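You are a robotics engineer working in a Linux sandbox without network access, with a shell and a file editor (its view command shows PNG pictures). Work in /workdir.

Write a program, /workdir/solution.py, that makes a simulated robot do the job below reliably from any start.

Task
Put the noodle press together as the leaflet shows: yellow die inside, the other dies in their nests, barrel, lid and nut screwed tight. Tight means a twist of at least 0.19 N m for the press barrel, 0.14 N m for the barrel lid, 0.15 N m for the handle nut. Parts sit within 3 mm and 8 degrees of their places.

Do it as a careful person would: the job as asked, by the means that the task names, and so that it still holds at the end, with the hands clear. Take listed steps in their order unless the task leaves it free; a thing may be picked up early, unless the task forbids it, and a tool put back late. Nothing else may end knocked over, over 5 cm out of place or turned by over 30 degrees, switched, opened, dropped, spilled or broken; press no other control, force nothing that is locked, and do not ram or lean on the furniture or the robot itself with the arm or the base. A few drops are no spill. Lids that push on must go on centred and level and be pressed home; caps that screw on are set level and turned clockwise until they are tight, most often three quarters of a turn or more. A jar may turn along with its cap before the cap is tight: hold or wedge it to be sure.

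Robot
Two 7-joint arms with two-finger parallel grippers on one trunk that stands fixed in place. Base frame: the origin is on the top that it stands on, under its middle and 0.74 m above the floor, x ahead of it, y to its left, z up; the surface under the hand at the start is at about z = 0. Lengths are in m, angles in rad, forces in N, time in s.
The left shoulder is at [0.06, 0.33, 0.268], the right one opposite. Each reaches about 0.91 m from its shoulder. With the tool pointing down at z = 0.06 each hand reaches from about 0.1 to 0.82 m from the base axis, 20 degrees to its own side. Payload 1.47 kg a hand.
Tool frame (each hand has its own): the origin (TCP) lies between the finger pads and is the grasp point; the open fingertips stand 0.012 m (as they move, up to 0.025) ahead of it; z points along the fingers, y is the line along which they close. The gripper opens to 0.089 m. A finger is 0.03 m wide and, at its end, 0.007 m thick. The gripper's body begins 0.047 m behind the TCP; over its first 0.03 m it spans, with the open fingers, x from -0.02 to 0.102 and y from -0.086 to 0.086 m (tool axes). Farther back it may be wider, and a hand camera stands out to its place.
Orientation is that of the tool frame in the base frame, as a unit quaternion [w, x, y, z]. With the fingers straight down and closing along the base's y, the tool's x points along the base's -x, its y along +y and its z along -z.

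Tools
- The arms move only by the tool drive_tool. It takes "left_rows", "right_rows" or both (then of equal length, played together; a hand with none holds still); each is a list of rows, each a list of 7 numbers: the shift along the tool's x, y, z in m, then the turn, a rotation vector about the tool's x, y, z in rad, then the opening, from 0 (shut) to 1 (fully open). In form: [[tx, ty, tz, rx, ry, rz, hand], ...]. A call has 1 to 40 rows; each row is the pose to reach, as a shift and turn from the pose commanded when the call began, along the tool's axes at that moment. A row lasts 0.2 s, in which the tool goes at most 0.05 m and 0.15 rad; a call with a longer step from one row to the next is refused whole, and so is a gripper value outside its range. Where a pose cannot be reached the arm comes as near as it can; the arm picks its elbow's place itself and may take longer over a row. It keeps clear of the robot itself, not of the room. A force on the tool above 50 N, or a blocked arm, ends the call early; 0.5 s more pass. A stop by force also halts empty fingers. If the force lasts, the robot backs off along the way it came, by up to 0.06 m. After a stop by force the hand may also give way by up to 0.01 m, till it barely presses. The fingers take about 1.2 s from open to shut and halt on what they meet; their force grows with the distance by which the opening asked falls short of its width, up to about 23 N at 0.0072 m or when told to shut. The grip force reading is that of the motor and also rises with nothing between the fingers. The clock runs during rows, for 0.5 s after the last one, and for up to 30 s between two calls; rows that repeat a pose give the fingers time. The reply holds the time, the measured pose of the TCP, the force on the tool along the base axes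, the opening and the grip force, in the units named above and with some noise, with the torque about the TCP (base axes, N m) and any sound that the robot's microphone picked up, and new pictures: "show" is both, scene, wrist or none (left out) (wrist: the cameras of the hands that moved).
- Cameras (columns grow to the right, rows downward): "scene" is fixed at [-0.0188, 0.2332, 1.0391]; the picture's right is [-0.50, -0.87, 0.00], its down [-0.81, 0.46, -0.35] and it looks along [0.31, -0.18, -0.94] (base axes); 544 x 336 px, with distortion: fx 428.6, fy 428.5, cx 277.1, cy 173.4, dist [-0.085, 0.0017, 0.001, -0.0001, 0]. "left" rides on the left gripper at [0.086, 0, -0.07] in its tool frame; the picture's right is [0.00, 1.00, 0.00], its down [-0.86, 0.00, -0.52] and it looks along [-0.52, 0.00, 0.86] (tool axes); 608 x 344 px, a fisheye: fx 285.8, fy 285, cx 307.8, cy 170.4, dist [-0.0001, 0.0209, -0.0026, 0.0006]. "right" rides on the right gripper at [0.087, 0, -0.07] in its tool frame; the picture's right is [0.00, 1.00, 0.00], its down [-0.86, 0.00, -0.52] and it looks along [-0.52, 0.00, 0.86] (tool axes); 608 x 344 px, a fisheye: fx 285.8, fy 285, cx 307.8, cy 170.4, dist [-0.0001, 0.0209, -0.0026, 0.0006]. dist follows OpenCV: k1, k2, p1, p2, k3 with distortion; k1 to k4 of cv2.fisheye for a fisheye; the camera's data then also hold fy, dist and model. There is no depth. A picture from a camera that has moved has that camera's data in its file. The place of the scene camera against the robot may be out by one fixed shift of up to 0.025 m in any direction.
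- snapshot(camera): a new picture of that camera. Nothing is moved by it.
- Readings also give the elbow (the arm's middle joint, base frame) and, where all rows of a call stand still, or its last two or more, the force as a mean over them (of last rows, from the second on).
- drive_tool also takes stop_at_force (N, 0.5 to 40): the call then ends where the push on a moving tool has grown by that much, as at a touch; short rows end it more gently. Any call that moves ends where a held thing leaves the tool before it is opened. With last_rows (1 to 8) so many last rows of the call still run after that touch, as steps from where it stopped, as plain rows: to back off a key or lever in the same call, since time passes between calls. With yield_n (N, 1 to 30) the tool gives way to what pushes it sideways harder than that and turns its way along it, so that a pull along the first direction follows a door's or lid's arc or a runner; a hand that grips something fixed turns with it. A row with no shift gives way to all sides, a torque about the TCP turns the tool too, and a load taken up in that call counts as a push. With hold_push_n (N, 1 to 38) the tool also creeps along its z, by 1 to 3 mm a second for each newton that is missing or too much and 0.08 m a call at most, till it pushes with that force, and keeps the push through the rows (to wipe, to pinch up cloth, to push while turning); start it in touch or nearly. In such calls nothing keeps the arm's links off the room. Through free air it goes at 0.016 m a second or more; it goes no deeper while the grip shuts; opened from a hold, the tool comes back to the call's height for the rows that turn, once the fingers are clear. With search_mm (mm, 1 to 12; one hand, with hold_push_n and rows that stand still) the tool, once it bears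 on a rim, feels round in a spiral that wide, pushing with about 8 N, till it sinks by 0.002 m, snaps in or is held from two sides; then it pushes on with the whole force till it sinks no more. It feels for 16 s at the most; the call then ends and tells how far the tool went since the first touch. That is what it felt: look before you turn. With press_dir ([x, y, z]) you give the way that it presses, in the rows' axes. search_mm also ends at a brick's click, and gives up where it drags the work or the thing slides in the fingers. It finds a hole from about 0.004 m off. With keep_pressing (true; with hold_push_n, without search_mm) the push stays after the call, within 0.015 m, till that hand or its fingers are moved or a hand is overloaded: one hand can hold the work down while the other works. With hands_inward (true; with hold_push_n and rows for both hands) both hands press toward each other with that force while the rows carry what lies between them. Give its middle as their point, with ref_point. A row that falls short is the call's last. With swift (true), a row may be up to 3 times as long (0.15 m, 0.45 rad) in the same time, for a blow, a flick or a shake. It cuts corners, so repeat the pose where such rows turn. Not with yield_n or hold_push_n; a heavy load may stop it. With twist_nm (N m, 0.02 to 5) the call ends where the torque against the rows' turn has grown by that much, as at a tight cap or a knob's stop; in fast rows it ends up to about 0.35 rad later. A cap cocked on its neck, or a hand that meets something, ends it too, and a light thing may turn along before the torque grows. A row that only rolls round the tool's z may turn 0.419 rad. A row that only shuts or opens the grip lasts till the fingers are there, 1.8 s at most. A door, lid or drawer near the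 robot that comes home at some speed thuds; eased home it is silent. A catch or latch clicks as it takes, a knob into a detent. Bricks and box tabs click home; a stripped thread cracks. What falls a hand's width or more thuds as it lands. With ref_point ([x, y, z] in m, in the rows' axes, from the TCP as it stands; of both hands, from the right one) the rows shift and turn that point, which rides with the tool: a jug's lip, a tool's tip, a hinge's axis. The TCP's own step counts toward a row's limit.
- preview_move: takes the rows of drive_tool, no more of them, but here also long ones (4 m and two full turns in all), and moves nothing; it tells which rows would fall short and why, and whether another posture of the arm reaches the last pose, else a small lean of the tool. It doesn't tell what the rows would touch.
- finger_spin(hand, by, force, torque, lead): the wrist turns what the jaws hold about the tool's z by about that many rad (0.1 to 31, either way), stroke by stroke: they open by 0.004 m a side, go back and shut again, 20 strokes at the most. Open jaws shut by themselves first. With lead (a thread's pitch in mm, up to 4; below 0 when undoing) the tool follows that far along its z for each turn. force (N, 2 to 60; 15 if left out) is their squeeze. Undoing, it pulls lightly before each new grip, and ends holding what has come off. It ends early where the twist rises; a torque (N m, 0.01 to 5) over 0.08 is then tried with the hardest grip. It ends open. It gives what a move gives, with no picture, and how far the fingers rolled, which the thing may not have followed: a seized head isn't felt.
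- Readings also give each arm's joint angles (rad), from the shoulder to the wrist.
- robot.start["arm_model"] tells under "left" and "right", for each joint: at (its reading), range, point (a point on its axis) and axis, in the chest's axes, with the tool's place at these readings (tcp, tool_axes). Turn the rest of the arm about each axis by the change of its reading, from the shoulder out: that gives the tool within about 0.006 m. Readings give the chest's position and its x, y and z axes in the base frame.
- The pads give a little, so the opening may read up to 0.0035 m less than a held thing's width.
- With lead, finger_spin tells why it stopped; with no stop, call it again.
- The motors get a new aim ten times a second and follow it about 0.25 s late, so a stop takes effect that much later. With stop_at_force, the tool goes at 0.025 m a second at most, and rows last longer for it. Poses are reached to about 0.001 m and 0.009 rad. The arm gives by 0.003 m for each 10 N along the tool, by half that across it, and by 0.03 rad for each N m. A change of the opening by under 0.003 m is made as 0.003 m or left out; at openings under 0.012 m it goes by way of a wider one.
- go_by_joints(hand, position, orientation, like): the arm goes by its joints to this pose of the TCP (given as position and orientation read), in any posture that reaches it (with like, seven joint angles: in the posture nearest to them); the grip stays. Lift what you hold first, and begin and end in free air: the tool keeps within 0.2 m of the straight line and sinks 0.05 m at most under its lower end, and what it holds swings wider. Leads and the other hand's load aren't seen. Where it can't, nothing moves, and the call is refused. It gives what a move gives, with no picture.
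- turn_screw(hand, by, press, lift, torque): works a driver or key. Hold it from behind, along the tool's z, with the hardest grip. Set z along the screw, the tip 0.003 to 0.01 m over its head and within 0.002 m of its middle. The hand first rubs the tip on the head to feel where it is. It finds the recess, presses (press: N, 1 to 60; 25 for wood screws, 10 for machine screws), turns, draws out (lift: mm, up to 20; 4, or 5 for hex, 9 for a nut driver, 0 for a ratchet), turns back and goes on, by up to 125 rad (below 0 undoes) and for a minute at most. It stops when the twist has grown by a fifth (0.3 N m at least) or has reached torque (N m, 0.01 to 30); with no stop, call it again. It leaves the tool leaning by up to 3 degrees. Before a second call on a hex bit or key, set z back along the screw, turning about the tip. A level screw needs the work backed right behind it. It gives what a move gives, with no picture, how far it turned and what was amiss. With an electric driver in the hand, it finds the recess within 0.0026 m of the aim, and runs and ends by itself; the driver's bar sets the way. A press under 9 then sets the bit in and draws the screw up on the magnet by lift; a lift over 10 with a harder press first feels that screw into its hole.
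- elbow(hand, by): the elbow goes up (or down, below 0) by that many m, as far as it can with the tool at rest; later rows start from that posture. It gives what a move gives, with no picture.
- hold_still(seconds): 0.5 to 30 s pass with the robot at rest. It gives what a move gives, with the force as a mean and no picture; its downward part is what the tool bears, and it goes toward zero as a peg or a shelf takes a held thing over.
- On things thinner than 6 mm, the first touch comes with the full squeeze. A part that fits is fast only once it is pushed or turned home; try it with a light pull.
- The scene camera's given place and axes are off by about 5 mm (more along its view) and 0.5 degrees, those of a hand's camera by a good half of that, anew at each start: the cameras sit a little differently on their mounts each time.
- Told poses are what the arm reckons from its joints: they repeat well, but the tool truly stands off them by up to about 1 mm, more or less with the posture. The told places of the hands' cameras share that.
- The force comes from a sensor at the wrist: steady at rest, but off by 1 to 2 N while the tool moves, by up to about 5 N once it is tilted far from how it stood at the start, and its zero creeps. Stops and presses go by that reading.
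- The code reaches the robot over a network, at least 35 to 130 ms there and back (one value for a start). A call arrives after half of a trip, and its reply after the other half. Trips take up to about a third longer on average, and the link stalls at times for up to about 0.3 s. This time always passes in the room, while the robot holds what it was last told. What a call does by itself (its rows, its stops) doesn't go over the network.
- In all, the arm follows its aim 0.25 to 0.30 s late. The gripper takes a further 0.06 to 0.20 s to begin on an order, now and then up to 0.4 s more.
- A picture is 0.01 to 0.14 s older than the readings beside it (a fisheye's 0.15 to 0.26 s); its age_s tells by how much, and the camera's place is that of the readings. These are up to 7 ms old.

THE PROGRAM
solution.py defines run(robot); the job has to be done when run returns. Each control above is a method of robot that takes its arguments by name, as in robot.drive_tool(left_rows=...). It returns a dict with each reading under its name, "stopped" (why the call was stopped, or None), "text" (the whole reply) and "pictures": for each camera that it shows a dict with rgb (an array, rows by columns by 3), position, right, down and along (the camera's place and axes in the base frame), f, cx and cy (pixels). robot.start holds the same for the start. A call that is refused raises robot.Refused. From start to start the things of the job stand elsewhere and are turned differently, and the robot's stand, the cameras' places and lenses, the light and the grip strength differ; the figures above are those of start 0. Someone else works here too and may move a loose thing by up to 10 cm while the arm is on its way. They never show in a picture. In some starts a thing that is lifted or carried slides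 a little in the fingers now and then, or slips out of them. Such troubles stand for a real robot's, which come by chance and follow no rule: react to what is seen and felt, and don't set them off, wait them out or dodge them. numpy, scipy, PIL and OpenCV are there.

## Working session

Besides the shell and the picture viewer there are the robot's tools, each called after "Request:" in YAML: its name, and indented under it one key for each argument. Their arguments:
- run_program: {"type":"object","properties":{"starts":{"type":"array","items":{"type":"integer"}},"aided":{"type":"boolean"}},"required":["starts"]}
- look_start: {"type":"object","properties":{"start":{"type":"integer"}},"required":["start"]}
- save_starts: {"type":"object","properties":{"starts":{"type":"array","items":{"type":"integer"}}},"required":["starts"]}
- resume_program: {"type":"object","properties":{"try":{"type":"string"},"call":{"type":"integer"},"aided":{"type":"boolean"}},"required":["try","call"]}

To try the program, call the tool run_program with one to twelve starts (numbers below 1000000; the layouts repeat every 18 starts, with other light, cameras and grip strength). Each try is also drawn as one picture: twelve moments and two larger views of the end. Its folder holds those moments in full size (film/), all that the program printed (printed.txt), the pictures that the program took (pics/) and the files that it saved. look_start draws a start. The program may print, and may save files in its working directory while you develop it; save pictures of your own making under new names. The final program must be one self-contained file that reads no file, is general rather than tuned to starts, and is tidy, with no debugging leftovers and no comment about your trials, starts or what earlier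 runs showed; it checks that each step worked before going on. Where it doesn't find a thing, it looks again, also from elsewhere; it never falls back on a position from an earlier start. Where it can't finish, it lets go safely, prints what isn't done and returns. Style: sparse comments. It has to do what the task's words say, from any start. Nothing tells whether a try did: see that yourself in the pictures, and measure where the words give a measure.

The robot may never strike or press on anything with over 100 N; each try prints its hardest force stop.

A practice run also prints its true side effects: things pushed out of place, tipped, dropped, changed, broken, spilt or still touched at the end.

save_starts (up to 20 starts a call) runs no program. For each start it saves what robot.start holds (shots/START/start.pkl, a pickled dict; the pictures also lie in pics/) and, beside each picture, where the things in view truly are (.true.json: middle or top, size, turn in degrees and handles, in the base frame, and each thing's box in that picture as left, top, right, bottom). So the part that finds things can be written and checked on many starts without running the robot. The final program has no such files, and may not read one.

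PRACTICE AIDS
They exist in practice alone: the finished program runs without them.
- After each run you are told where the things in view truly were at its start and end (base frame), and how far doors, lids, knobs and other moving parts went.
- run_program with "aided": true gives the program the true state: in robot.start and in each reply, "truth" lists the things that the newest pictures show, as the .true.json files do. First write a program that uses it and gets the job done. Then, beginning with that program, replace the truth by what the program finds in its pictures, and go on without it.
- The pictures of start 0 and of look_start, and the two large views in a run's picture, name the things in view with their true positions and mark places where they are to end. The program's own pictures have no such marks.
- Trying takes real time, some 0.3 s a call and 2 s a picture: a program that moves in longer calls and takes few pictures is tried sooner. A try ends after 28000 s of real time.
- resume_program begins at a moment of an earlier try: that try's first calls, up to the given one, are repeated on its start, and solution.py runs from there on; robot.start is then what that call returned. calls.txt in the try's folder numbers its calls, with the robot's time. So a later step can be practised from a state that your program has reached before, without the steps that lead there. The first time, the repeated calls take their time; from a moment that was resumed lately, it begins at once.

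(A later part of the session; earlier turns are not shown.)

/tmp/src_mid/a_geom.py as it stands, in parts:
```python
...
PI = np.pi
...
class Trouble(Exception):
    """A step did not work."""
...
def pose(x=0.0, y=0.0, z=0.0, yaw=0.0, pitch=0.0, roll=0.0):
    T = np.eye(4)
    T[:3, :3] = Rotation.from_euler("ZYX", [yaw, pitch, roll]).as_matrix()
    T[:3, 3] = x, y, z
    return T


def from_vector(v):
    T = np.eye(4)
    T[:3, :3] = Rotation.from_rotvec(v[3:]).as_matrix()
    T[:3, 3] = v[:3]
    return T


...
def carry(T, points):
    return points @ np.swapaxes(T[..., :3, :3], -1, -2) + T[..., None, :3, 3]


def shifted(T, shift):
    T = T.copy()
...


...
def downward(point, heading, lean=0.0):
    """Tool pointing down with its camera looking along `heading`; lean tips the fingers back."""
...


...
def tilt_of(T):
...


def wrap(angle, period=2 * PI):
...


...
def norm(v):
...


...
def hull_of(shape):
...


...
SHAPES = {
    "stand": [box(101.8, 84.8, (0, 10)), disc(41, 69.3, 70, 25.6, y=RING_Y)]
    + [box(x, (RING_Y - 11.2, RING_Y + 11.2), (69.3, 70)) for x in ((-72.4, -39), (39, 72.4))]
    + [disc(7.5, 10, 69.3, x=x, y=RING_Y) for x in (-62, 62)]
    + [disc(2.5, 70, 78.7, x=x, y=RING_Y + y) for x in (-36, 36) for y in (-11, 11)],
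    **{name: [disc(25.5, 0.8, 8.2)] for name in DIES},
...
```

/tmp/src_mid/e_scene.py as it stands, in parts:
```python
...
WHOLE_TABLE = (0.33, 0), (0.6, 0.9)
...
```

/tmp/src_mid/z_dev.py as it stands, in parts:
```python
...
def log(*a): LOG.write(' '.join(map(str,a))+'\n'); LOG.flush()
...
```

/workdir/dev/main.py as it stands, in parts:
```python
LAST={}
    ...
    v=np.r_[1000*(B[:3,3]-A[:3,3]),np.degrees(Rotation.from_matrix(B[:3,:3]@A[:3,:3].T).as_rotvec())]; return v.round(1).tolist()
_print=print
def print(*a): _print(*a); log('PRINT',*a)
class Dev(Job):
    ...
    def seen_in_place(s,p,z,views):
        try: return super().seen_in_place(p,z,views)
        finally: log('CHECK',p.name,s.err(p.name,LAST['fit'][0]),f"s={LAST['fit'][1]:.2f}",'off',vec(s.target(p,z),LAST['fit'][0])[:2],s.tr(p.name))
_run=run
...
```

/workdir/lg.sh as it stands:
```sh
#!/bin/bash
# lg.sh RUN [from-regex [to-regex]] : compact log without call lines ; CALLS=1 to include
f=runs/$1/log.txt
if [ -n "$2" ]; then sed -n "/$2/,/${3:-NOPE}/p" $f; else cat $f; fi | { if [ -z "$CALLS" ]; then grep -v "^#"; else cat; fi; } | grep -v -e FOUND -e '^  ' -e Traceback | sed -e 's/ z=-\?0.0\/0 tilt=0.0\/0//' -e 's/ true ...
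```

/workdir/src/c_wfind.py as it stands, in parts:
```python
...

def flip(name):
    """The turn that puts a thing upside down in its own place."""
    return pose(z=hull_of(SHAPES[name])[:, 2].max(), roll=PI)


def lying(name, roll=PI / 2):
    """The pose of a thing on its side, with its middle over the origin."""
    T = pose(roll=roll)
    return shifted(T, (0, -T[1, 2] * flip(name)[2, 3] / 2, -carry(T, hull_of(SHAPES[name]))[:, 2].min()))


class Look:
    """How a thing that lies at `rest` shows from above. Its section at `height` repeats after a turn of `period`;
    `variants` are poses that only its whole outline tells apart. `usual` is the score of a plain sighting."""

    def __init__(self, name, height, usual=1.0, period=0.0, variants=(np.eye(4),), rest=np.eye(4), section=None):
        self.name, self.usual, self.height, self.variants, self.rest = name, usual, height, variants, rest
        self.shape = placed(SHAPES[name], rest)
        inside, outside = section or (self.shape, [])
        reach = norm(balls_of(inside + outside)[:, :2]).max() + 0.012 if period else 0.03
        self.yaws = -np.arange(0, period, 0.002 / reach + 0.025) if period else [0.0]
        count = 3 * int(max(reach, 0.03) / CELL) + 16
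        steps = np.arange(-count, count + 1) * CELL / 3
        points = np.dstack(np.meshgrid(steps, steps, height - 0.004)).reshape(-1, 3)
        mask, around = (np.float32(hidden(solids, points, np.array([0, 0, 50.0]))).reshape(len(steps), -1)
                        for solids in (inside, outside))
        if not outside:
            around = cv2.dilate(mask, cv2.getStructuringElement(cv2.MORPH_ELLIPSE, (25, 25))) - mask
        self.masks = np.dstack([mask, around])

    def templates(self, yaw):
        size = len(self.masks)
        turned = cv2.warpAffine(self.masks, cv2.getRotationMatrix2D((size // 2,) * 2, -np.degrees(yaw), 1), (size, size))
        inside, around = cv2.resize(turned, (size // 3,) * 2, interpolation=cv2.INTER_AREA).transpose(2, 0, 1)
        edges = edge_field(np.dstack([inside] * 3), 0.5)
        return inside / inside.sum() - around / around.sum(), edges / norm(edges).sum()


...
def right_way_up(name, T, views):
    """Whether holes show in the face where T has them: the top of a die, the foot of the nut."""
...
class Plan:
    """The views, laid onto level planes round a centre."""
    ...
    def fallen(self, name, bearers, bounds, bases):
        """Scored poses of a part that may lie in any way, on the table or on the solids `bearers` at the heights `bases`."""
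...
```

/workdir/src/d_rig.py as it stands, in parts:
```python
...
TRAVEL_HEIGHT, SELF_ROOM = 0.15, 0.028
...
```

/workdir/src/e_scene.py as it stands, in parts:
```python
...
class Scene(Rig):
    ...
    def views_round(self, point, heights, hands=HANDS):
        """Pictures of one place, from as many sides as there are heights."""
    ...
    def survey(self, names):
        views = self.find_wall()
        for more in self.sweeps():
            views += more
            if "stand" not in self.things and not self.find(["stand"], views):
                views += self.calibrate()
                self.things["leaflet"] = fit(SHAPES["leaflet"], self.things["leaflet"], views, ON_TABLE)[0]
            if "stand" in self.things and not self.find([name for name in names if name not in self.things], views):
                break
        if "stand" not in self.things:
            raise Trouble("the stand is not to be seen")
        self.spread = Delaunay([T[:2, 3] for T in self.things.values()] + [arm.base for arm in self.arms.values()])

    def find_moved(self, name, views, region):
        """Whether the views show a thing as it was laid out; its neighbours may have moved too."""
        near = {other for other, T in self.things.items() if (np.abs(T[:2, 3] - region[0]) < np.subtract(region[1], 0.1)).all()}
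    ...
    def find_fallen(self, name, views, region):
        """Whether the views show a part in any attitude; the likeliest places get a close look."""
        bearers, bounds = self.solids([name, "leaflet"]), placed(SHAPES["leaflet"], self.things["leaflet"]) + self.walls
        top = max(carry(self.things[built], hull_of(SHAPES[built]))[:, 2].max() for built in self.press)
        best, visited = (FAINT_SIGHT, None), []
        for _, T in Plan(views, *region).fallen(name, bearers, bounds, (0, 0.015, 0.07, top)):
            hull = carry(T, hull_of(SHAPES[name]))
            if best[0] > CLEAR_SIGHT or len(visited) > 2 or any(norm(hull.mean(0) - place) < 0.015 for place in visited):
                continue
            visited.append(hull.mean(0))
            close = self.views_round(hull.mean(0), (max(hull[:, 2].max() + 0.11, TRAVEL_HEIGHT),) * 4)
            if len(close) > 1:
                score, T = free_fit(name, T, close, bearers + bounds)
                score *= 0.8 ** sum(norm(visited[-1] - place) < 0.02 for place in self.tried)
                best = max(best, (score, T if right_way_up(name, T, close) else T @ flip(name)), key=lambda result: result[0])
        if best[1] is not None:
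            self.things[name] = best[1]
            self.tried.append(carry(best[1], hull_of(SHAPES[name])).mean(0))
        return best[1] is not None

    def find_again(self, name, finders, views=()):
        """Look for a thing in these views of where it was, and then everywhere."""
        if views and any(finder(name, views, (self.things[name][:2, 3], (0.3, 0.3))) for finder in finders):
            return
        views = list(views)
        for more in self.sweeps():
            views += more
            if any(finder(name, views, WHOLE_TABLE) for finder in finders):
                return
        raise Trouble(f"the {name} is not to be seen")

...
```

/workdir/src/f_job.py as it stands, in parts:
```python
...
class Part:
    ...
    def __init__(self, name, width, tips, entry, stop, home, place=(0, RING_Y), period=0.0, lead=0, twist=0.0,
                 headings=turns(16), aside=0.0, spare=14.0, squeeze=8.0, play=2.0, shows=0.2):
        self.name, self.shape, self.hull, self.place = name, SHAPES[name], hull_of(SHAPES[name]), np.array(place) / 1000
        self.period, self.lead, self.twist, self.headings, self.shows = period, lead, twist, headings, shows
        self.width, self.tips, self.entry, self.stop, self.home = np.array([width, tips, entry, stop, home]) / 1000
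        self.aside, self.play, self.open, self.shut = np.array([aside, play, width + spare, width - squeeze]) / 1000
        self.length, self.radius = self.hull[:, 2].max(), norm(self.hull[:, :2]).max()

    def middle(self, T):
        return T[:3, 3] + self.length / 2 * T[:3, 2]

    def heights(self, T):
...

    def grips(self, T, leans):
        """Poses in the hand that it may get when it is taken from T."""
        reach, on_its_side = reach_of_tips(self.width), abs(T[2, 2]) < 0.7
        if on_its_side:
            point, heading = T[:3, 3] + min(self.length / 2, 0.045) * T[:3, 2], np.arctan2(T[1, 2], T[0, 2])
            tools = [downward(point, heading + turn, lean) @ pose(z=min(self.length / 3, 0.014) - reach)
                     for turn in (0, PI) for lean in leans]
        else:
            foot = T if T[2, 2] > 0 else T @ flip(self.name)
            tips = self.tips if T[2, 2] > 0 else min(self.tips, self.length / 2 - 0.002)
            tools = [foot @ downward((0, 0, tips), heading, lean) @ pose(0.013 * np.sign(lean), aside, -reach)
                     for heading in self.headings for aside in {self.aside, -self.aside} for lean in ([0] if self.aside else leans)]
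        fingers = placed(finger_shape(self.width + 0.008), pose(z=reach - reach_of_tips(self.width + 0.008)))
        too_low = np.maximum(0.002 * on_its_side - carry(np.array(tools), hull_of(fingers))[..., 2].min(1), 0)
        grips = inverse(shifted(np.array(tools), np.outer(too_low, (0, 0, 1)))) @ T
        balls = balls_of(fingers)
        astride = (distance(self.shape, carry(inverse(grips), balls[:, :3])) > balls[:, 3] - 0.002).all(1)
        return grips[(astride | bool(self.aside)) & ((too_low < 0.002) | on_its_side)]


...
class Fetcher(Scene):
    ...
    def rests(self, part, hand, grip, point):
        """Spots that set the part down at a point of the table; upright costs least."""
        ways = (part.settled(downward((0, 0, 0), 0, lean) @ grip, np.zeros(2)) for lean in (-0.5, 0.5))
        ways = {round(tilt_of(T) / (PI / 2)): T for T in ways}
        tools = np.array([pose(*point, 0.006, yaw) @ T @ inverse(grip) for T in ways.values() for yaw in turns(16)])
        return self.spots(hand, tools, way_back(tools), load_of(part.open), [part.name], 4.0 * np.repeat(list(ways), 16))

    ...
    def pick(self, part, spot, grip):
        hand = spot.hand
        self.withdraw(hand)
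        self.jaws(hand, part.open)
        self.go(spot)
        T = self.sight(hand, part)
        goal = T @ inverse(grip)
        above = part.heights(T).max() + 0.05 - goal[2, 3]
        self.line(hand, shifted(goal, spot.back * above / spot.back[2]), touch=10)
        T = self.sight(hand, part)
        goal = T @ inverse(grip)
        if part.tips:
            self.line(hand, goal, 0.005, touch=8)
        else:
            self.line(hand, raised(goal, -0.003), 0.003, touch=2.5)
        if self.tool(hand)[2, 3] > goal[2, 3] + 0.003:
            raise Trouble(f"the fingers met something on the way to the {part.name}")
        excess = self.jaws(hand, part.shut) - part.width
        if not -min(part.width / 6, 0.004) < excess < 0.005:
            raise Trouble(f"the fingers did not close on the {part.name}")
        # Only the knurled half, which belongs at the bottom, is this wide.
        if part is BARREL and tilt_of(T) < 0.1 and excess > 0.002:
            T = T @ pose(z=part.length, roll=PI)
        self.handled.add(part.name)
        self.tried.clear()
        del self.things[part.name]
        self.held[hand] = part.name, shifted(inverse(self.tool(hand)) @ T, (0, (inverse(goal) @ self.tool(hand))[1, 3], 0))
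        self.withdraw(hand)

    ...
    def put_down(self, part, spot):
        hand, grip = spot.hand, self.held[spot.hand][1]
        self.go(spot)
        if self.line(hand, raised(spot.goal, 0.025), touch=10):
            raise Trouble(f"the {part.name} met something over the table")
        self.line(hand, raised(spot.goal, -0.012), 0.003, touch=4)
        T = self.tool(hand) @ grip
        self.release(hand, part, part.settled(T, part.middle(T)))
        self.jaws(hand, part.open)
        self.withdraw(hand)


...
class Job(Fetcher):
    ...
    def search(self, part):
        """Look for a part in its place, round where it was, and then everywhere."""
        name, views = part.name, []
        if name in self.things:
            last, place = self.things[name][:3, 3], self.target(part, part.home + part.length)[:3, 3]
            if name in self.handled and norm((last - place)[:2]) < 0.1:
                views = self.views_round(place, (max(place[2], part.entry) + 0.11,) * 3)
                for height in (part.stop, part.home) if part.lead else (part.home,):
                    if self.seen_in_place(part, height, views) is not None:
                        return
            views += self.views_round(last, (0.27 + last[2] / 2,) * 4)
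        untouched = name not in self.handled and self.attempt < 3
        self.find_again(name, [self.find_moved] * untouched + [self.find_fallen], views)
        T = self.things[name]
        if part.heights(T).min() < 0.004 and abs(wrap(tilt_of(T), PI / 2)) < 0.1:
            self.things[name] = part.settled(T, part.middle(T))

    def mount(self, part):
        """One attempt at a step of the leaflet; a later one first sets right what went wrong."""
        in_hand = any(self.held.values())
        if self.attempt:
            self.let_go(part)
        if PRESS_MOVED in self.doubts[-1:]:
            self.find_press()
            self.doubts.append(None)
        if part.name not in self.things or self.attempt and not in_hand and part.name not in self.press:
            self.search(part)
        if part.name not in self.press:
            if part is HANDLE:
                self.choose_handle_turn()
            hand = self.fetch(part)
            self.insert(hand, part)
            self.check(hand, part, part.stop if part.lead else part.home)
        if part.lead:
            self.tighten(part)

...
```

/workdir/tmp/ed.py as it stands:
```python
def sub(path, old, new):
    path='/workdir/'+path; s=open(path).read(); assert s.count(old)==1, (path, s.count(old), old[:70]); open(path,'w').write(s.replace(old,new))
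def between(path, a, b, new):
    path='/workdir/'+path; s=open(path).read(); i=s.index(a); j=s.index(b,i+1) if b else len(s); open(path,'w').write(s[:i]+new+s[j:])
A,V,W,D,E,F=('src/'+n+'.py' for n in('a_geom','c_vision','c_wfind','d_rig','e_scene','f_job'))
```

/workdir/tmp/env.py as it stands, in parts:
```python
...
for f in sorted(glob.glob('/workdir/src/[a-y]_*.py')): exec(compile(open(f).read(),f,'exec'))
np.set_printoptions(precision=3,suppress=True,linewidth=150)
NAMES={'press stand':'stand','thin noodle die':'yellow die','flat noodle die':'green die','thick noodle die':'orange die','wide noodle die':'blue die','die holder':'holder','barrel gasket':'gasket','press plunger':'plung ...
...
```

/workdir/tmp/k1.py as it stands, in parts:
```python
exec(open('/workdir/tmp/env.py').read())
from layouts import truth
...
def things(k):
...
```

View /workdir/tmp/a.png

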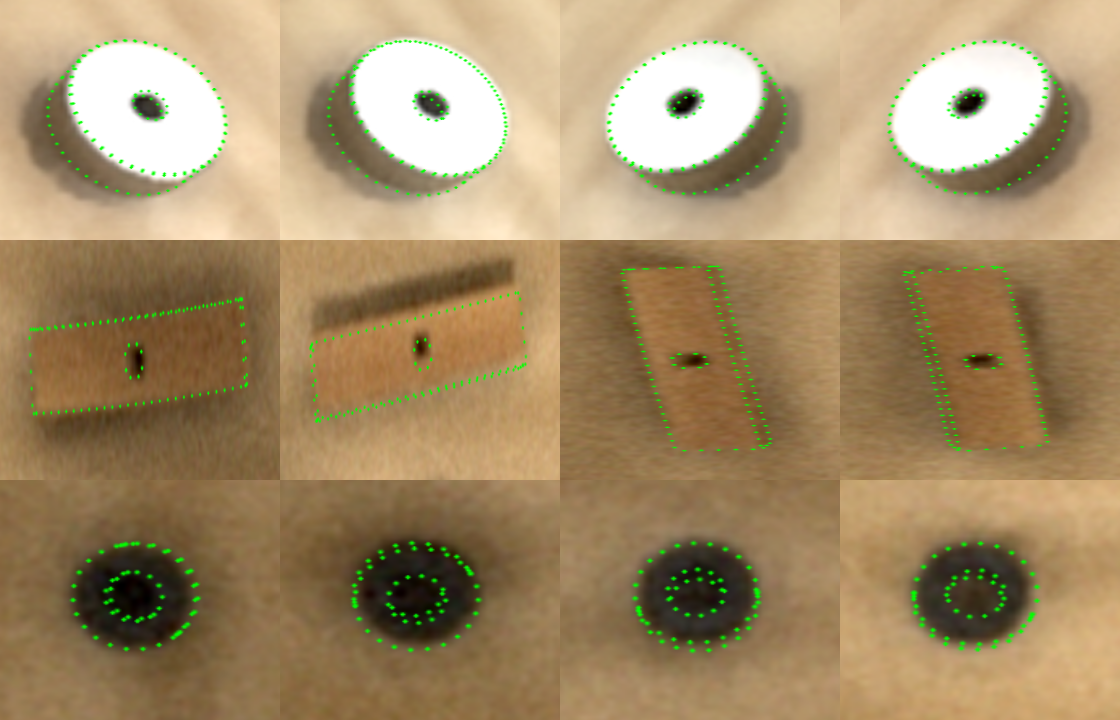

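```bash
cd /workdir && export OMP_NUM_THREADS=1 && python - <<'EOF'
exec(open('/workdir/tmp/ed.py').read())
between(W,'def flip(name):','class Look:','''def flip(name):
    """The turn that puts a thing upside down in its own place."""
    return pose(z=hull_of(SHAPES[name])[:, 2].max(), roll=PI)


def middle_of(name, T):
    return (T + T @ flip(name))[:3, 3] / 2


def heights_of(name, T):
    return carry(T, hull_of(SHAPES[name]))[:, 2]


def grounded(name, T, point=(0, 0)):
    """T, shifted to touch the table with the thing's middle over a point."""
    return shifted(T, np.r_[point[:2] - middle_of(name, T)[:2], -heights_of(name, T).min()])


def settled(name, T, point=(0, 0)):
    """Like grounded, with the thing tipped the short way to stand or lie level."""
    axis = np.cross(T[:3, 2], (0, 0, 1))
    return grounded(name, from_vector(np.r_[0, 0, 0, axis / (norm(axis) + 1e-9) * wrap(tilt_of(T), PI / 2)]) @ T, point)


def lying(name, roll=PI / 2):
    return grounded(name, pose(roll=roll))


''')
between(E,'        top = max(carry(self.things[built]','    def find_again(','''        top = max(heights_of(built, self.things[built]).max() for built in self.press)
        best, visited = (FAINT_SIGHT, None), []
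        for _, T in Plan(views, *region).fallen(name, bearers, bounds, {0, 0.015, 0.07, round(top, 3)}):
            place = middle_of(name, T)
            if best[0] > CLEAR_SIGHT or len(visited) > 2 or any(norm(place - seen) < 0.015 for seen in visited):
                continue
            visited.append(place)
            close = self.views_round(place, (max(heights_of(name, T).max() + 0.11, TRAVEL_HEIGHT),) * 4)
            if len(close) > 1:
                score, T = free_fit(name, T, close, bearers + bounds)
                score *= 0.8 ** sum(norm(place - tried) < 0.02 for tried in self.tried)
                best = max(best, (score, T if right_way_up(name, T, close) else T @ flip(name)), key=lambda result: result[0])
        T = best[1]
        if T is not None:
            level = heights_of(name, T).min() < 0.004 and abs(wrap(tilt_of(T), PI / 2)) < 0.1
            self.things[name] = settled(name, T, middle_of(name, T)) if level else T
            self.tried.append(middle_of(name, T))
        return T is not None

''')
sub(E,'''            raise Trouble("the stand is not to be seen")
''','''            raise Trouble("the stand is not to be seen")
        for name in names:
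            if name not in self.things:
                self.find_fallen(name, views, WHOLE_TABLE)
''')
between(F,'    def middle(self, T):','    def grips(self','')
sub(F,'''        self.name, self.shape, self.hull, self.place = name, SHAPES[name], hull_of(SHAPES[name]), np.array(place) / 1000
''','''        self.name, self.shape, self.place = name, SHAPES[name], np.array(place) / 1000
''')
sub(F,'self.length, self.radius = self.hull[:, 2].max(), norm(self.hull[:, :2]).max()','self.length, self.radius = flip(name)[2, 3], norm(hull_of(self.shape)[:, :2]).max()')
sub(F,'part.settled(downward((0, 0, 0), 0, lean) @ grip, np.zeros(2))','settled(part.name, downward((0, 0, 0), 0, lean) @ grip)')
sub(F,'above = part.heights(T).max()','above = heights_of(part.name, T).max()')
sub(F,'part.settled(T, part.middle(T)))\n        self.jaws','settled(part.name, T, middle_of(part.name, T)))\n        self.jaws')
between(F,'        T = self.things[name]\n        if part.heights','    def mount(','\n')
sub(F,"T = T @ pose(z=part.length, roll=PI)","T = T @ flip(part.name)")
sub('dev/main.py',"LAST={}","LAST={}\nPart.middle=lambda p,T: middle_of(p.name,T)")
sub('tmp/env.py',"np.set_printoptions","Part.middle=lambda p,T: middle_of(p.name,T)\nnp.set_printoptions")
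sub('dev/main.py',"_print=print","""_free=free_fit
def free_fit(name,T,views,b):
    r=_free(name,T,views,b)
    if sys._getframe(1).f_code.co_name=='find_fallen': log('  CLOSE'.strip(),name,f's={r[0]:.2f}',len(views),middle_of(name,r[1]).round(3),f'tilt {np.degrees(tilt_of(r[1])):.0f}','up' if right_way_up(name,r[1],views) else 'over')
    return r
_tint=tint
def tint(*a):
    LAST['tint']=_tint(*a); return LAST['tint']
import sys
_print=print""")
sub('dev/main.py',"""f"s={LAST['fit'][1]:.2f}",'off',""","""f"s={LAST['fit'][1]*LAST.get('tint',0)**.5:.2f}",'off',""")
EOF
sed -n '/def search/,$p' src/f_job.py; timeout 200 python tmp/k1.py 10 | cut -c1-300
./mk.sh dev/main.py
```

```text
    def search(self, part):
        """Look for a part in its place, round where it was, and then everywhere."""
        name, views = part.name, []
        if name in self.things:
            last, place = self.things[name][:3, 3], self.target(part, part.home + part.length)[:3, 3]
            if name in self.handled and norm((last - place)[:2]) < 0.1:
                views = self.views_round(place, (max(place[2], part.entry) + 0.11,) * 3)
                for height in (part.stop, part.home) if part.lead else (part.home,):
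                    if self.seen_in_place(part, height, views) is not None:
                        return
            views += self.views_round(last, (0.27 + last[2] / 2,) * 4)
        untouched = name not in self.handled and self.attempt < 3
        self.find_again(name, [self.find_moved] * untouched + [self.find_fallen], views)

    def mount(self, part):
        """One attempt at a step of the leaflet; a later one first sets right what went wrong."""
        in_hand = any(self.held.values())
        if self.attempt:
            self.let_go(part)
        if PRESS_MOVED in self.doubts[-1:]:
            self.find_press()
            self.doubts.append(None)
        if part.name not in self.things or self.attempt and not in_hand and part.name not in self.press:
            self.search(part)
        if part.name not in self.press:
            if part is HANDLE:
                self.choose_handle_turn()
            hand = self.fetch(part)
            self.insert(hand, part)
            self.check(hand, part, part.stop if part.lead else part.home)
        if part.lead:
            self.tighten(part)

    def work(self):
        self.survey([part.name for part in PARTS])
        for part in PARTS:
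            self.doubts, self.tried = [], []
            for self.attempt in range(12):
                if attempted(self.mount, part):
                    self.done.append(part.name)
                    break
            else:
                return self.let_go(part)


def attempted(step, *arguments):
    try:
        step(*arguments)
    except (Trouble, ValueError) as trouble:
        print(trouble)
        return False
    return True


def run(robot):
    job = Job(robot)
    attempted(job.work)
    for hand in 2 * HANDS:
        attempted(job.park, hand)
    missing = [part.name for part in PARTS if part.name not in job.done]
    print("not done: " + ", ".join(missing) if missing else "the press is put together")
10 53s n=301 green:r0.6 @0.6 orange:l0.5 @1.2 blue:l1.0/22 >0.3[0.37 0.45] blue:l0.5 @0.7 holder:l1.4/37 >0.3[0.37 0.48] holder:l0.3 @0.5 yellow:l0.3 @1.0 gasket:l0.4 @2.8 barrel:r1.7/22 >0.8[0.17 0.  ] barrel:r0.2 @0.1 plunger:l0.0 @0.5 lid:l0.2 @0.5 buffer:r0.3 @0.6 hold l0.8+0.5 300 handle:l0.5 @
```

Request:
run_program:
  starts: [2,8,10,14,16,24]
  aided: true

```text
start 2: the program ran to its end; ended at 1473 s after 523 calls; force stops 0; side effects: none; picture: runs/033_start2/film.png
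truly, at the start (base frame, m): press stand middle [0.247, -0.212, 0.04], turned 93.0 degrees; thin noodle die middle [0.287, 0.189, 0.005], turned -58.0 degrees; flat noodle die middle [0.44, -0.173, 0.005], turned -7.0 degrees; thick noodle die middle [0.232, 0.312, 0.005], turned 70.0 degrees; wide noodle die middle [0.408, -0.068, 0.005], turned 95.0 degrees; die holder middle [0.39, 0.054, 0.015], turned 114.0 degrees; barrel gasket middle [0.488, 0.109, 0.017], turned -86.0 degrees; press plunger middle [0.124, -0.434, 0.066], turned -27.0 degrees; buffer ring middle [0.476, -0.484, 0.006], turned -125.0 degrees; press handle middle [0.368, -0.424, 0.008], turned 31.0 degrees; press barrel middle [0.445, -0.26, 0.028], turned 96.0 degrees; barrel lid middle [0.235, 0.0, 0.009], turned -83.0 degrees; handle nut middle [0.487, -0.409, 0.009], turned -74.0 degrees; wooden rest middle [0.488, 0.109, 0.007], turned -86.0 degrees; leaflet middle [0.649, -0.096, 0.133], turned -92.0 degrees
truly, at the end (base frame, m): press stand middle [0.247, -0.212, 0.04], turned 93.0 degrees; flat noodle die middle [0.299, -0.274, 0.015], turned -74.0 degrees; thick noodle die middle [0.295, -0.21, 0.015], turned -66.0 degrees; wide noodle die middle [0.293, -0.146, 0.015], turned -60.0 degrees; die holder middle [0.209, -0.214, 0.079], turned 93.0 degrees; press plunger middle [0.21, -0.213, 0.147], turned -5.0 degrees; buffer ring middle [0.209, -0.213, 0.177], turned -144.0 degrees; press handle middle [0.21, -0.213, 0.195], turned 91.0 degrees; press barrel middle [0.209, -0.214, 0.126], turned -158.0 degrees; barrel lid middle [0.209, -0.214, 0.162], turned 37.0 degrees; handle nut middle [0.21, -0.213, 0.211], turned -101.0 degrees
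the gasket does not seem to sit in its place
the press is put together

start 8: the program ran to its end; ended at 4769 s after 2174 calls; force stops 0; side effects: none; picture: runs/033_start8/film.png
truly, at the start (base frame, m): press stand middle [0.281, 0.013, 0.04], turned 60.0 degrees; thin noodle die middle [0.104, 0.167, 0.005], turned 134.0 degrees; flat noodle die middle [0.342, 0.532, 0.005], turned -151.0 degrees; thick noodle die middle [0.236, 0.272, 0.005], turned 172.0 degrees; wide noodle die middle [0.552, 0.373, 0.005], turned 97.0 degrees; die holder middle [0.232, 0.423, 0.015], turned 163.0 degrees; barrel gasket middle [0.348, 0.331, 0.017], turned -104.0 degrees; press plunger middle [0.387, -0.251, 0.066], turned 173.0 degrees; buffer ring middle [0.189, -0.198, 0.006], turned 172.0 degrees; press handle middle [0.242, -0.34, 0.008], turned 17.0 degrees; press barrel middle [0.473, -0.039, 0.028], turned 111.0 degrees; barrel lid middle [0.398, -0.373, 0.009], turned -1.0 degrees; handle nut middle [0.324, -0.233, 0.009], turned 51.0 degrees; wooden rest middle [0.348, 0.331, 0.007], turned -104.0 degrees; leaflet middle [0.657, 0.069, 0.133], turned -89.0 degrees
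truly, at the end (base frame, m): press stand middle [0.281, 0.013, 0.04], turned 60.0 degrees; flat noodle die middle [0.293, -0.066, 0.015], turned -52.0 degrees; thick noodle die middle [0.324, -0.01, 0.015], turned -68.0 degrees; wide noodle die middle [0.356, 0.045, 0.015], turned -155.0 degrees; die holder middle [0.249, 0.032, 0.079], turned -118.0 degrees; press handle middle [0.461, -0.058, 0.012], turned -93.0 degrees; press barrel middle [0.249, 0.032, 0.126], turned -146.0 degrees; barrel lid middle [0.249, 0.032, 0.162], turned -115.0 degrees; handle nut middle [0.324, -0.233, 0.009], turned 51.0 degrees
the holder is not where it was
the handle does not go in
the handle slipped out
the handle slipped out
no hand gets at the handle
no hand gets at the handle
no hand gets at the handle
no hand gets at the handle
no hand gets at the handle
the handle is not to be seen
the handle is not to be seen
the handle is not to be seen
the handle is not to be seen
not done: handle, nut

start 10: the program ran to its end; ended at 1861 s after 714 calls; force stops 0; side effects: none; picture: runs/033_start10/film.png
truly, at the start (base frame, m): press stand middle [0.394, 0.181, 0.04], turned -59.0 degrees; thin noodle die middle [0.499, 0.411, 0.005], turned -86.0 degrees; flat noodle die middle [0.194, 0.224, 0.005], turned -35.0 degrees; thick noodle die middle [0.395, 0.404, 0.005], turned -75.0 degrees; wide noodle die middle [0.285, 0.369, 0.005], turned -57.0 degrees; die holder middle [0.119, 0.465, 0.015], turned 128.0 degrees; barrel gasket middle [0.255, 0.574, 0.017], turned -124.0 degrees; press plunger middle [0.319, -0.165, 0.066], turned 80.0 degrees; buffer ring middle [0.199, 0.155, 0.006], turned 7.0 degrees; press handle middle [0.278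, -0.323, 0.008], turned -158.0 degrees; press barrel middle [0.205, 0.06, 0.028], turned 100.0 degrees; barrel lid middle [0.327, -0.05, 0.009], turned -69.0 degrees; handle nut middle [0.245, -0.24, 0.009], turned -49.0 degrees; leaflet middle [0.643, 0.109, 0.133], turned -91.0 degrees
truly, at the end (base frame, m): press stand middle [0.394, 0.181, 0.04], turned -59.0 degrees; flat noodle die middle [0.319, 0.212, 0.015], turned -120.0 degrees; thick noodle die middle [0.352, 0.155, 0.015], turned 158.0 degrees; wide noodle die middle [0.384, 0.101, 0.015], turned 84.0 degrees; die holder middle [0.426, 0.199, 0.079], turned -58.0 degrees; buffer ring middle [0.426, 0.199, 0.177], turned 134.0 degrees; press handle middle [0.426, 0.2, 0.195], turned -60.0 degrees; press barrel middle [0.426, 0.199, 0.126], turned 180.0 degrees; barrel lid middle [0.426, 0.199, 0.162], turned -92.0 degrees; handle nut middle [0.426, 0.2, 0.211], turned 175.0 degrees; wooden rest middle [0.255, 0.574, 0.007], turned -124.0 degrees
the blue die slipped out
the blue die is not where it was
the handle does not go in
the handle slipped out
the press is put together

start 14: the program ran to its end; ended at 1551 s after 545 calls; force stops 0; side effects: none; picture: runs/033_start14/film.png
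truly, at the start (base frame, m): press stand middle [0.266, -0.186, 0.04], turned 74.0 degrees; thin noodle die middle [0.281, 0.091, 0.005], turned -179.0 degrees; flat noodle die middle [-0.037, -0.171, 0.005], turned 129.0 degrees; thick noodle die middle [0.149, 0.015, 0.005], turned -143.0 degrees; wide noodle die middle [0.034, 0.183, 0.005], turned 170.0 degrees; barrel gasket middle [0.116, 0.11, 0.017], turned -48.0 degrees; press plunger middle [0.48, -0.21, 0.066], turned -125.0 degrees; buffer ring middle [0.387, -0.432, 0.006], turned -56.0 degrees; press handle middle [0.581, -0.169, 0.008], turned -87.0 degrees; press barrel middle [0.414, -0.059, 0.028], turned 43.0 degrees; barrel lid middle [0.599, -0.525, 0.009], turned 69.0 degrees; handle nut middle [0.316, -0.4, 0.009], turned 98.0 degrees; leaflet middle [0.578, 0.078, 0.133], turned -44.0 degrees
truly, at the end (base frame, m): press stand middle [0.266, -0.186, 0.04], turned 74.0 degrees; flat noodle die middle [0.296, -0.261, 0.015], turned 73.0 degrees; thick noodle die middle [0.314, -0.199, 0.015], turned 110.0 degrees; wide noodle die middle [0.331, -0.138, 0.015], turned -146.0 degrees; die holder middle [0.231, -0.177, 0.079], turned 75.0 degrees; buffer ring middle [0.231, -0.177, 0.177], turned 13.0 degrees; press handle middle [0.231, -0.177, 0.195], turned -104.0 degrees; press barrel middle [0.231, -0.177, 0.126], turned -106.0 degrees; barrel lid middle [0.231, -0.177, 0.162], turned 77.0 degrees; handle nut middle [0.231, -0.177, 0.211], turned 126.0 degrees
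the press is put together

start 16: the program ran to its end; ended at 1486 s after 532 calls; force stops 0; side effects: none; picture: runs/033_start16/film.png
truly, at the start (base frame, m): press stand middle [0.419, 0.187, 0.04], turned -71.0 degrees; thin noodle die middle [0.51, 0.379, 0.005], turned 77.0 degrees; flat noodle die middle [0.232, 0.198, 0.005], turned -87.0 degrees; thick noodle die middle [0.379, 0.371, 0.005], turned 79.0 degrees; wide noodle die middle [0.47, 0.514, 0.005], turned 41.0 degrees; die holder middle [0.147, 0.459, 0.015], turned -59.0 degrees; barrel gasket middle [0.322, 0.539, 0.017], turned -102.0 degrees; press plunger middle [0.519, 0.016, 0.066], turned 169.0 degrees; buffer ring middle [0.209, -0.172, 0.006], turned 154.0 degrees; press handle middle [0.313, -0.281, 0.008], turned -163.0 degrees; press barrel middle [0.152, -0.026, 0.028], turned -42.0 degrees; barrel lid middle [0.424, -0.164, 0.009], turned 34.0 degrees; handle nut middle [0.359, -0.011, 0.009], turned -124.0 degrees; leaflet middle [0.665, 0.13, 0.133], turned -89.0 degrees; wooden rest middle [0.322, 0.539, 0.007], turned -102.0 degrees
truly, at the end (base frame, m): press stand middle [0.419, 0.187, 0.04], turned -71.0 degrees; flat noodle die middle [0.352, 0.231, 0.015], turned -178.0 degrees; thick noodle die middle [0.373, 0.171, 0.015], turned 160.0 degrees; wide noodle die middle [0.394, 0.11, 0.015], turned 34.0 degrees; die holder middle [0.453, 0.198, 0.079], turned 110.0 degrees; buffer ring middle [0.453, 0.198, 0.177], turned 83.0 degrees; press handle middle [0.453, 0.198, 0.195], turned -71.0 degrees; press barrel middle [0.453, 0.198, 0.126], turned 148.0 degrees; barrel lid middle [0.453, 0.198, 0.162], turned -84.0 degrees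; handle nut middle [0.453, 0.198, 0.211], turned -64.0 degrees; wooden rest middle [0.322, 0.539, 0.007], turned -102.0 degrees
the plunger does not seem to sit in its place
the buffer ring slipped out
the press is put together

start 24: the program ran to its end; ended at 1914 s after 696 calls; force stops 0; side effects: none; picture: runs/033_start24/film.png
truly, at the start (base frame, m): press stand middle [0.407, -0.14, 0.04], turned -17.0 degrees; thin noodle die middle [0.368, 0.118, 0.005], turned -178.0 degrees; flat noodle die middle [0.597, 0.255, 0.005], turned 61.0 degrees; thick noodle die middle [0.299, 0.04, 0.005], turned 95.0 degrees; wide noodle die middle [0.374, 0.206, 0.005], turned 52.0 degrees; die holder middle [0.19, 0.117, 0.015], turned 1.0 degrees; barrel gasket middle [0.343, 0.354, 0.017], turned -127.0 degrees; press plunger middle [0.497, -0.398, 0.066], turned 5.0 degrees; buffer ring middle [0.21, -0.191, 0.006], turned -177.0 degrees; press handle middle [0.219, -0.448, 0.008], turned -57.0 degrees; press barrel middle [0.197, -0.12, 0.028], turned 0.0 degrees; barrel lid middle [0.191, -0.267, 0.009], turned 24.0 degrees; handle nut middle [0.41, -0.388, 0.009], turned -13.0 degrees; leaflet middle [0.653, -0.091, 0.133], turned -87.0 degrees
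truly, at the end (base frame, m): press stand middle [0.407, -0.14, 0.04], turned -17.0 degrees; flat noodle die middle [0.331, -0.168, 0.015], turned -109.0 degrees; thick noodle die middle [0.392, -0.187, 0.015], turned -130.0 degrees; wide noodle die middle [0.453, -0.206, 0.015], turned -41.0 degrees; die holder middle [0.417, -0.105, 0.079], turned -18.0 degrees; buffer ring middle [0.417, -0.104, 0.177], turned 150.0 degrees; press handle middle [0.417, -0.104, 0.195], turned -18.0 degrees; press barrel middle [0.417, -0.105, 0.126], turned 85.0 degrees; barrel lid middle [0.417, -0.105, 0.162], turned 9.0 degrees; handle nut middle [0.417, -0.104, 0.211], turned 157.0 degrees
the holder is not where it was
the gasket slipped out
the fingers met something on the way to the gasket
the handle slipped out
the press is put together
```

```bash
cd /workdir; W=200 ./lg.sh 033_start8 "===== handle" | head -60; CALLS=1 W=210 ./lg.sh 033_start8 "===== handle" | grep -v "go_by" | sed 's/ dq=.*//' | sed -n '1,50p'
```

```text
===== handle call 410 cpu 124
PICK handle left 0.9 lean 0
SIGHT handle err=[-1.0,0.6] yaw=-162/17 s=0.57
SIGHT handle err=[-0.6,-0.2] yaw=-162/17 s=0.62
GRIP handle err=[0.1,-0.1] z=246.2/246 tilt=0.2/0 yaw=-119/60 s=0.66 ch [0.3] free s=0.68 [0.1,3.4,-0.7] slide [-0.0,0.0,3.0]
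PRESS err=[0.0,0.9] yaw=61/60 s=0.66 change [-0.1,-0.1]
PRINT the handle does not go in
--- again handle call 440 cpu 131
PUT handle 0.3 [ 0.4599 -0.0603  0.0336]
PRINT the handle slipped out
--- again handle call 444 cpu 133
CLOSE handle s=0.41 4 [ 0.459 -0.06   0.008] tilt 4 up
SEARCH handle err=[-0.9,0.2] yaw=-112/-112 False
PICK handle left 0.8 lean 0
SIGHT handle err=[-1.3,0.7] yaw=-112/-112 s=0.68
SIGHT handle err=[-1.7,1.0] yaw=-112/-112 s=0.69
PRINT the handle slipped out
--- again handle call 485 cpu 151
CLOSE handle s=0.34 4 [ 0.462 -0.058  0.012] tilt 88 up
CLOSE handle s=0.01 4 [0.201 0.051 0.084] tilt 91 up
CLOSE handle s=0.02 4 [ 0.323 -0.279  0.025] tilt 77 up
SEARCH handle err=[0.6,-0.3] z=12.7/0 tilt=90.0/90 yaw=88/-93 False
PRINT no hand gets at the handle
--- again handle call 566 cpu 174
CLOSE handle s=0.28 4 [ 0.461 -0.058  0.014] tilt 86 up
CLOSE handle s=0.03 4 [0.371 0.008 0.015] tilt 90 up
CLOSE handle s=0.02 4 [ 0.576 -0.293  0.018] tilt 6 up
SEARCH handle err=[-0.1,0.4] z=12.3/0 tilt=90.0/90 yaw=88/-93 False
PRINT no hand gets at the handle
--- again handle call 642 cpu 195
CLOSE handle s=0.30 4 [ 0.461 -0.057  0.014] tilt 88 up
CLOSE handle s=0.01 4 [0.225 0.046 0.092] tilt 56 up
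CLOSE handle s=0.01 4 [ 0.578 -0.299  0.005] tilt 87 up
SEARCH handle err=[-0.0,0.5] z=12.7/0 tilt=90.0/90 yaw=87/-93 False
PRINT no hand gets at the handle
--- again handle call 709 cpu 211
CLOSE handle s=0.31 4 [ 0.461 -0.057  0.01 ] tilt 89 up
CLOSE handle s=0.00 4 [ 0.562 -0.304 -0.004] tilt 77 up
CLOSE handle s=0.00 4 [ 0.353 -0.283 -0.006] tilt 20 up
CLOSE handle s=0.06 4 [0.061 0.846 0.025] tilt 90 up
CLOSE handle s=0.01 4 [0.063 0.867 0.014] tilt 30 up
CLOSE handle s=0.32 4 [ 0.459 -0.058  0.013] tilt 98 up
CLOSE handle s=0.40 4 [ 0.461 -0.058  0.01 ] tilt 88 up
CLOSE handle s=0.17 4 [0.319 0.339 0.012] tilt 16 up
CLOSE handle s=0.13 4 [0.33  0.348 0.036] tilt 102 up
SEARCH handle err=[0.1,-0.3] z=12.0/0 tilt=90.0/90 yaw=88/-93 False
PRINT no hand gets at the handle
--- again handle call 974 cpu 344
CLOSE handle s=0.34 4 [ 0.461 -0.058  0.011] tilt 88 up
CLOSE handle s=0.02 4 [0.21  0.038 0.105] tilt 56 up
CLOSE handle s=0.01 4 [ 0.587 -0.306  0.014] tilt 31 up
CLOSE handle s=0.01 4 [0.075 0.843 0.018] tilt 99 up
CLOSE handle s=0.05 4 [0.07  0.859 0.021] tilt 15 up
CLOSE handle s=0.34 4 [ 0.46  -0.058  0.012] tilt 88 up
CLOSE handle s=0.28 4 [ 0.46  -0.058  0.012] tilt 89 up
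CLOSE handle s=0.21 4 [0.323 0.338 0.011] tilt 20 up
SEARCH handle err=[-137.7,395.9] z=3.8/0 tilt=19.9/90 yaw=-14/-93 False
PRINT no hand gets at the handle
--- again handle call 1217 cpu 472
CLOSE handle s=0.06 4 [0.322 0.121 0.015] tilt 108 up
===== handle call 410 cpu 124
PICK handle left 0.9 lean 0
#411 drive l t=1062.5 p=[0.2501,0.0315,0.2821] F=[0.0,-0.3,-0.3] w=0.0391 g=0.1 q7=2.049 Tz=-0.01   
#418 drive l t=1071.7 p=[0.2422,-0.3406,0.1777] F=[-0.2,-0.5,-0.8] w=0.0391 g=0.1 q7=1.813 Tz=-0.01 {'show': 'wrist'}  
SIGHT handle err=[-1.0,0.6] yaw=-162/17 s=0.57
#419 drive l t=1077.0 p=[0.2409,-0.3394,0.0656] F=[0.1,-0.6,-0.6] w=0.0391 g=0.2 q7=1.892 Tz=0.0 {sf: 10}  
#420 drive l t=1077.8 p=[0.2409,-0.3396,0.066] F=[0.0,-0.4,-0.5] w=0.0391 g=0.0 q7=1.892 Tz=0.0 {'show': 'wrist'}  
SIGHT handle err=[-0.6,-0.2] yaw=-162/17 s=0.62
#421 drive l t=1080.2 p=[0.2418,-0.3403,0.0276] F=[0.1,-0.5,-0.6] w=0.0391 g=0.0 q7=1.895 Tz=-0.01 {sf: 8}  
#422 drive l t=1082.1 p=[0.2418,-0.3404,0.0276] F=[-0.1,-0.4,-0.6] w=0.024 g=21.0 q7=1.895 Tz=-0.01   
#423 drive l t=1084.1 p=[0.242,-0.3399,0.1778] F=[-0.1,-0.4,-0.7] w=0.024 g=20.8 q7=1.812 Tz=0.0   
#428 drive l t=1091.8 p=[0.2491,0.0326,0.2768] F=[-0.1,-0.8,-1.2] w=0.024 g=20.2 q7=2.054 Tz=0.0 {sf: 10}  
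#429 drive l t=1092.6 p=[0.2491,0.0327,0.277] F=[-0.2,-0.8,-1.2] w=0.024 g=21.0 q7=2.054 Tz=0.0 {'show': 'wrist'}  
GRIP handle err=[0.1,-0.1] z=246.2/246 tilt=0.2/0 yaw=-119/60 s=0.66 ch [0.3] free s=0.68 [0.1,3.4,-0.7] slide [-0.0,0.0,3.0]
PRESS err=[0.0,0.9] yaw=61/60 s=0.66 change [-0.1,-0.1]
#430 drive l t=1095.4 p=[0.249,0.0322,0.2488] F=[0.0,-0.8,-0.3] w=0.024 g=20.9 q7=2.053 Tz=0.0 {sf: 8}  
#431 drive l t=1097.5 p=[0.2489,0.0315,0.2327] F=[0.1,-0.4,-1.1] w=0.024 g=20.6 q7=2.051 Tz=-0.01 {sf: 4} stopped in row 8 (left hand): FORCE
#432 drive l t=1106.1 p=[0.2491,0.0319,0.2177] F=[0.2,-0.2,2.7] w=0.024 g=20.7 q7=0.445 Tz=0.01 {'hold_push_n': 3}  
#433 drive l t=1109.5 p=[0.249,0.0317,0.2177] F=[0.3,-0.7,2.8] w=0.024 g=20.4 q7=2.025 Tz=-0.02   
#434 drive l t=1110.6 p=[0.2491,0.0316,0.2177] F=[0.1,-0.7,0.9] w=0.024 g=21.0 q7=2.025 Tz=0.0 {sf: 4} stopped in row 3 (left hand): FORCE
#435 drive l t=1119.2 p=[0.2492,0.032,0.2176] F=[-0.4,0.3,2.4] w=0.024 g=20.7 q7=0.424 Tz=0.01 {'hold_push_n': 3}  
#436 drive l t=1122.6 p=[0.2492,0.0318,0.2177] F=[0.2,-0.7,2.7] w=0.024 g=20.9 q7=1.995 Tz=-0.01   
#437 drive l t=1123.7 p=[0.2493,0.0317,0.2177] F=[0.1,-0.5,0.8] w=0.024 g=20.7 q7=2.004 Tz=-0.01 {sf: 4} stopped in row 3 (left hand): FORCE
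#438 drive l t=1132.3 p=[0.2495,0.0322,0.2176] F=[-0.4,0.0,2.7] w=0.024 g=20.9 q7=0.4 Tz=0.01 {'hold_push_n': 3}  
#439 drive l t=1135.9 p=[0.2489,0.0315,0.2177] F=[0.4,-0.4,2.3] w=0.024 g=20.4 q7=1.984 Tz=-0.02   
#440 drive l t=1137.0 p=[0.249,0.0315,0.2177] F=[0.0,-0.6,0.4] w=0.024 g=20.9 q7=1.983 Tz=-0.02 {sf: 4} stopped in row 3 (left hand): FORCE
PRINT the handle does not go in
--- again handle call 440 cpu 131
#441 drive l t=1138.2 p=[0.2482,0.033,0.2819] F=[-0.2,-0.2,-0.6] w=0.024 g=20.8 q7=1.981 Tz=-0.01   
PUT handle 0.3 [ 0.4599 -0.0603  0.0336]
#444 drive l t=1150.2 p=[0.4599,-0.0602,0.0856] F=[-0.4,-0.7,-0.6] w=0.0137 g=0.0 q7=-1.171 Tz=0.0 {sf: 10} stopped in row 4 (left hand): the held thing left the tool; the commanded pose is now the measured one
PRINT the handle slipped out
--- again handle call 444 cpu 133
#445 drive l t=1151.6 p=[0.4599,-0.0602,0.0853] F=[-0.5,-0.7,-0.6] w=0.0376 g=0.1 q7=-1.171 Tz=0.0   
#446 drive l t=1153.0 p=[0.4585,-0.0604,0.1828] F=[-0.3,-0.5,-1.1] w=0.0376 g=0.1 q7=-1.173 Tz=0.0   
#448 drive l t=1158.9 p=[0.46,-0.0603,0.27] F=[-0.3,-0.3,-1.0] w=0.0376 g=0.1 q7=1.939 Tz=0.0 {'show': 'wrist'}  
#458 drive r t=1177.3 p=[0.4597,-0.0607,0.2697] F=[0.8,-0.8,0.4] w=0.0736 g=0.0 q7=-2.546 Tz=0.0 {'show': 'wrist'}  
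#461 drive r t=1185.1 p=[0.4591,-0.0601,0.27] F=[0.5,-0.5,0.1] w=0.0736 g=0.0 q7=2.168 Tz=0.01 {'show': 'wrist'}  
#463 drive r t=1188.2 p=[0.4592,-0.06,0.2698] F=[0.4,-0.9,0.2] w=0.0736 g=0.0 q7=0.997 Tz=0.0 {'show': 'wrist'}  
#471 drive l t=1213.5 p=[0.4602,-0.0599,0.1506] F=[-0.5,-0.5,-0.9] w=0.0376 g=0.0 q7=-1.951 Tz=-0.01 {'show': 'wrist'}  
#473 drive l t=1216.5 p=[0.4605,-0.0603,0.1501] F=[-0.6,-0.6,-0.7] w=0.0376 g=0.0 q7=-0.805 Tz=-0.01 {'show': 'wrist'}  
#475 drive l t=1219.5 p=[0.4602,-0.0606,0.1496] F=[-0.4,-0.2,-0.5] w=0.0376 g=0.0 q7=0.37 Tz=-0.01 {'show': 'wrist'}  
#477 drive l t=1223.4 p=[0.4599,-0.0602,0.1498] F=[-0.6,-0.9,-0.6] w=0.0376 g=0.0 q7=2.334 Tz=-0.02 {'show': 'wrist'}  
CLOSE handle s=0.41 4 [ 0.459 -0.06   0.008] tilt 4 up
SEARCH handle err=[-0.9,0.2] yaw=-112/-112 False
PICK handle left 0.8 lean 0
#478 drive l t=1229.4 p=[0.4599,-0.0602,0.1498] F=[-0.5,-0.7,-0.4] w=0.0376 g=0.1 q7=2.334 Tz=-0.02   
#480 drive l t=1235.0 p=[0.4595,-0.0598,0.1777] F=[-0.4,-0.3,-0.9] w=0.0376 g=0.1 q7=-1.169 Tz=-0.01 {'show': 'wrist'}  
SIGHT handle err=[-1.3,0.7] yaw=-112/-112 s=0.68
#481 drive l t=1240.2 p=[0.4589,-0.0595,0.0657] F=[-0.1,-0.7,-0.4] w=0.0376 g=0.1 q7=-1.171 Tz=0.0 {sf: 10}  
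```

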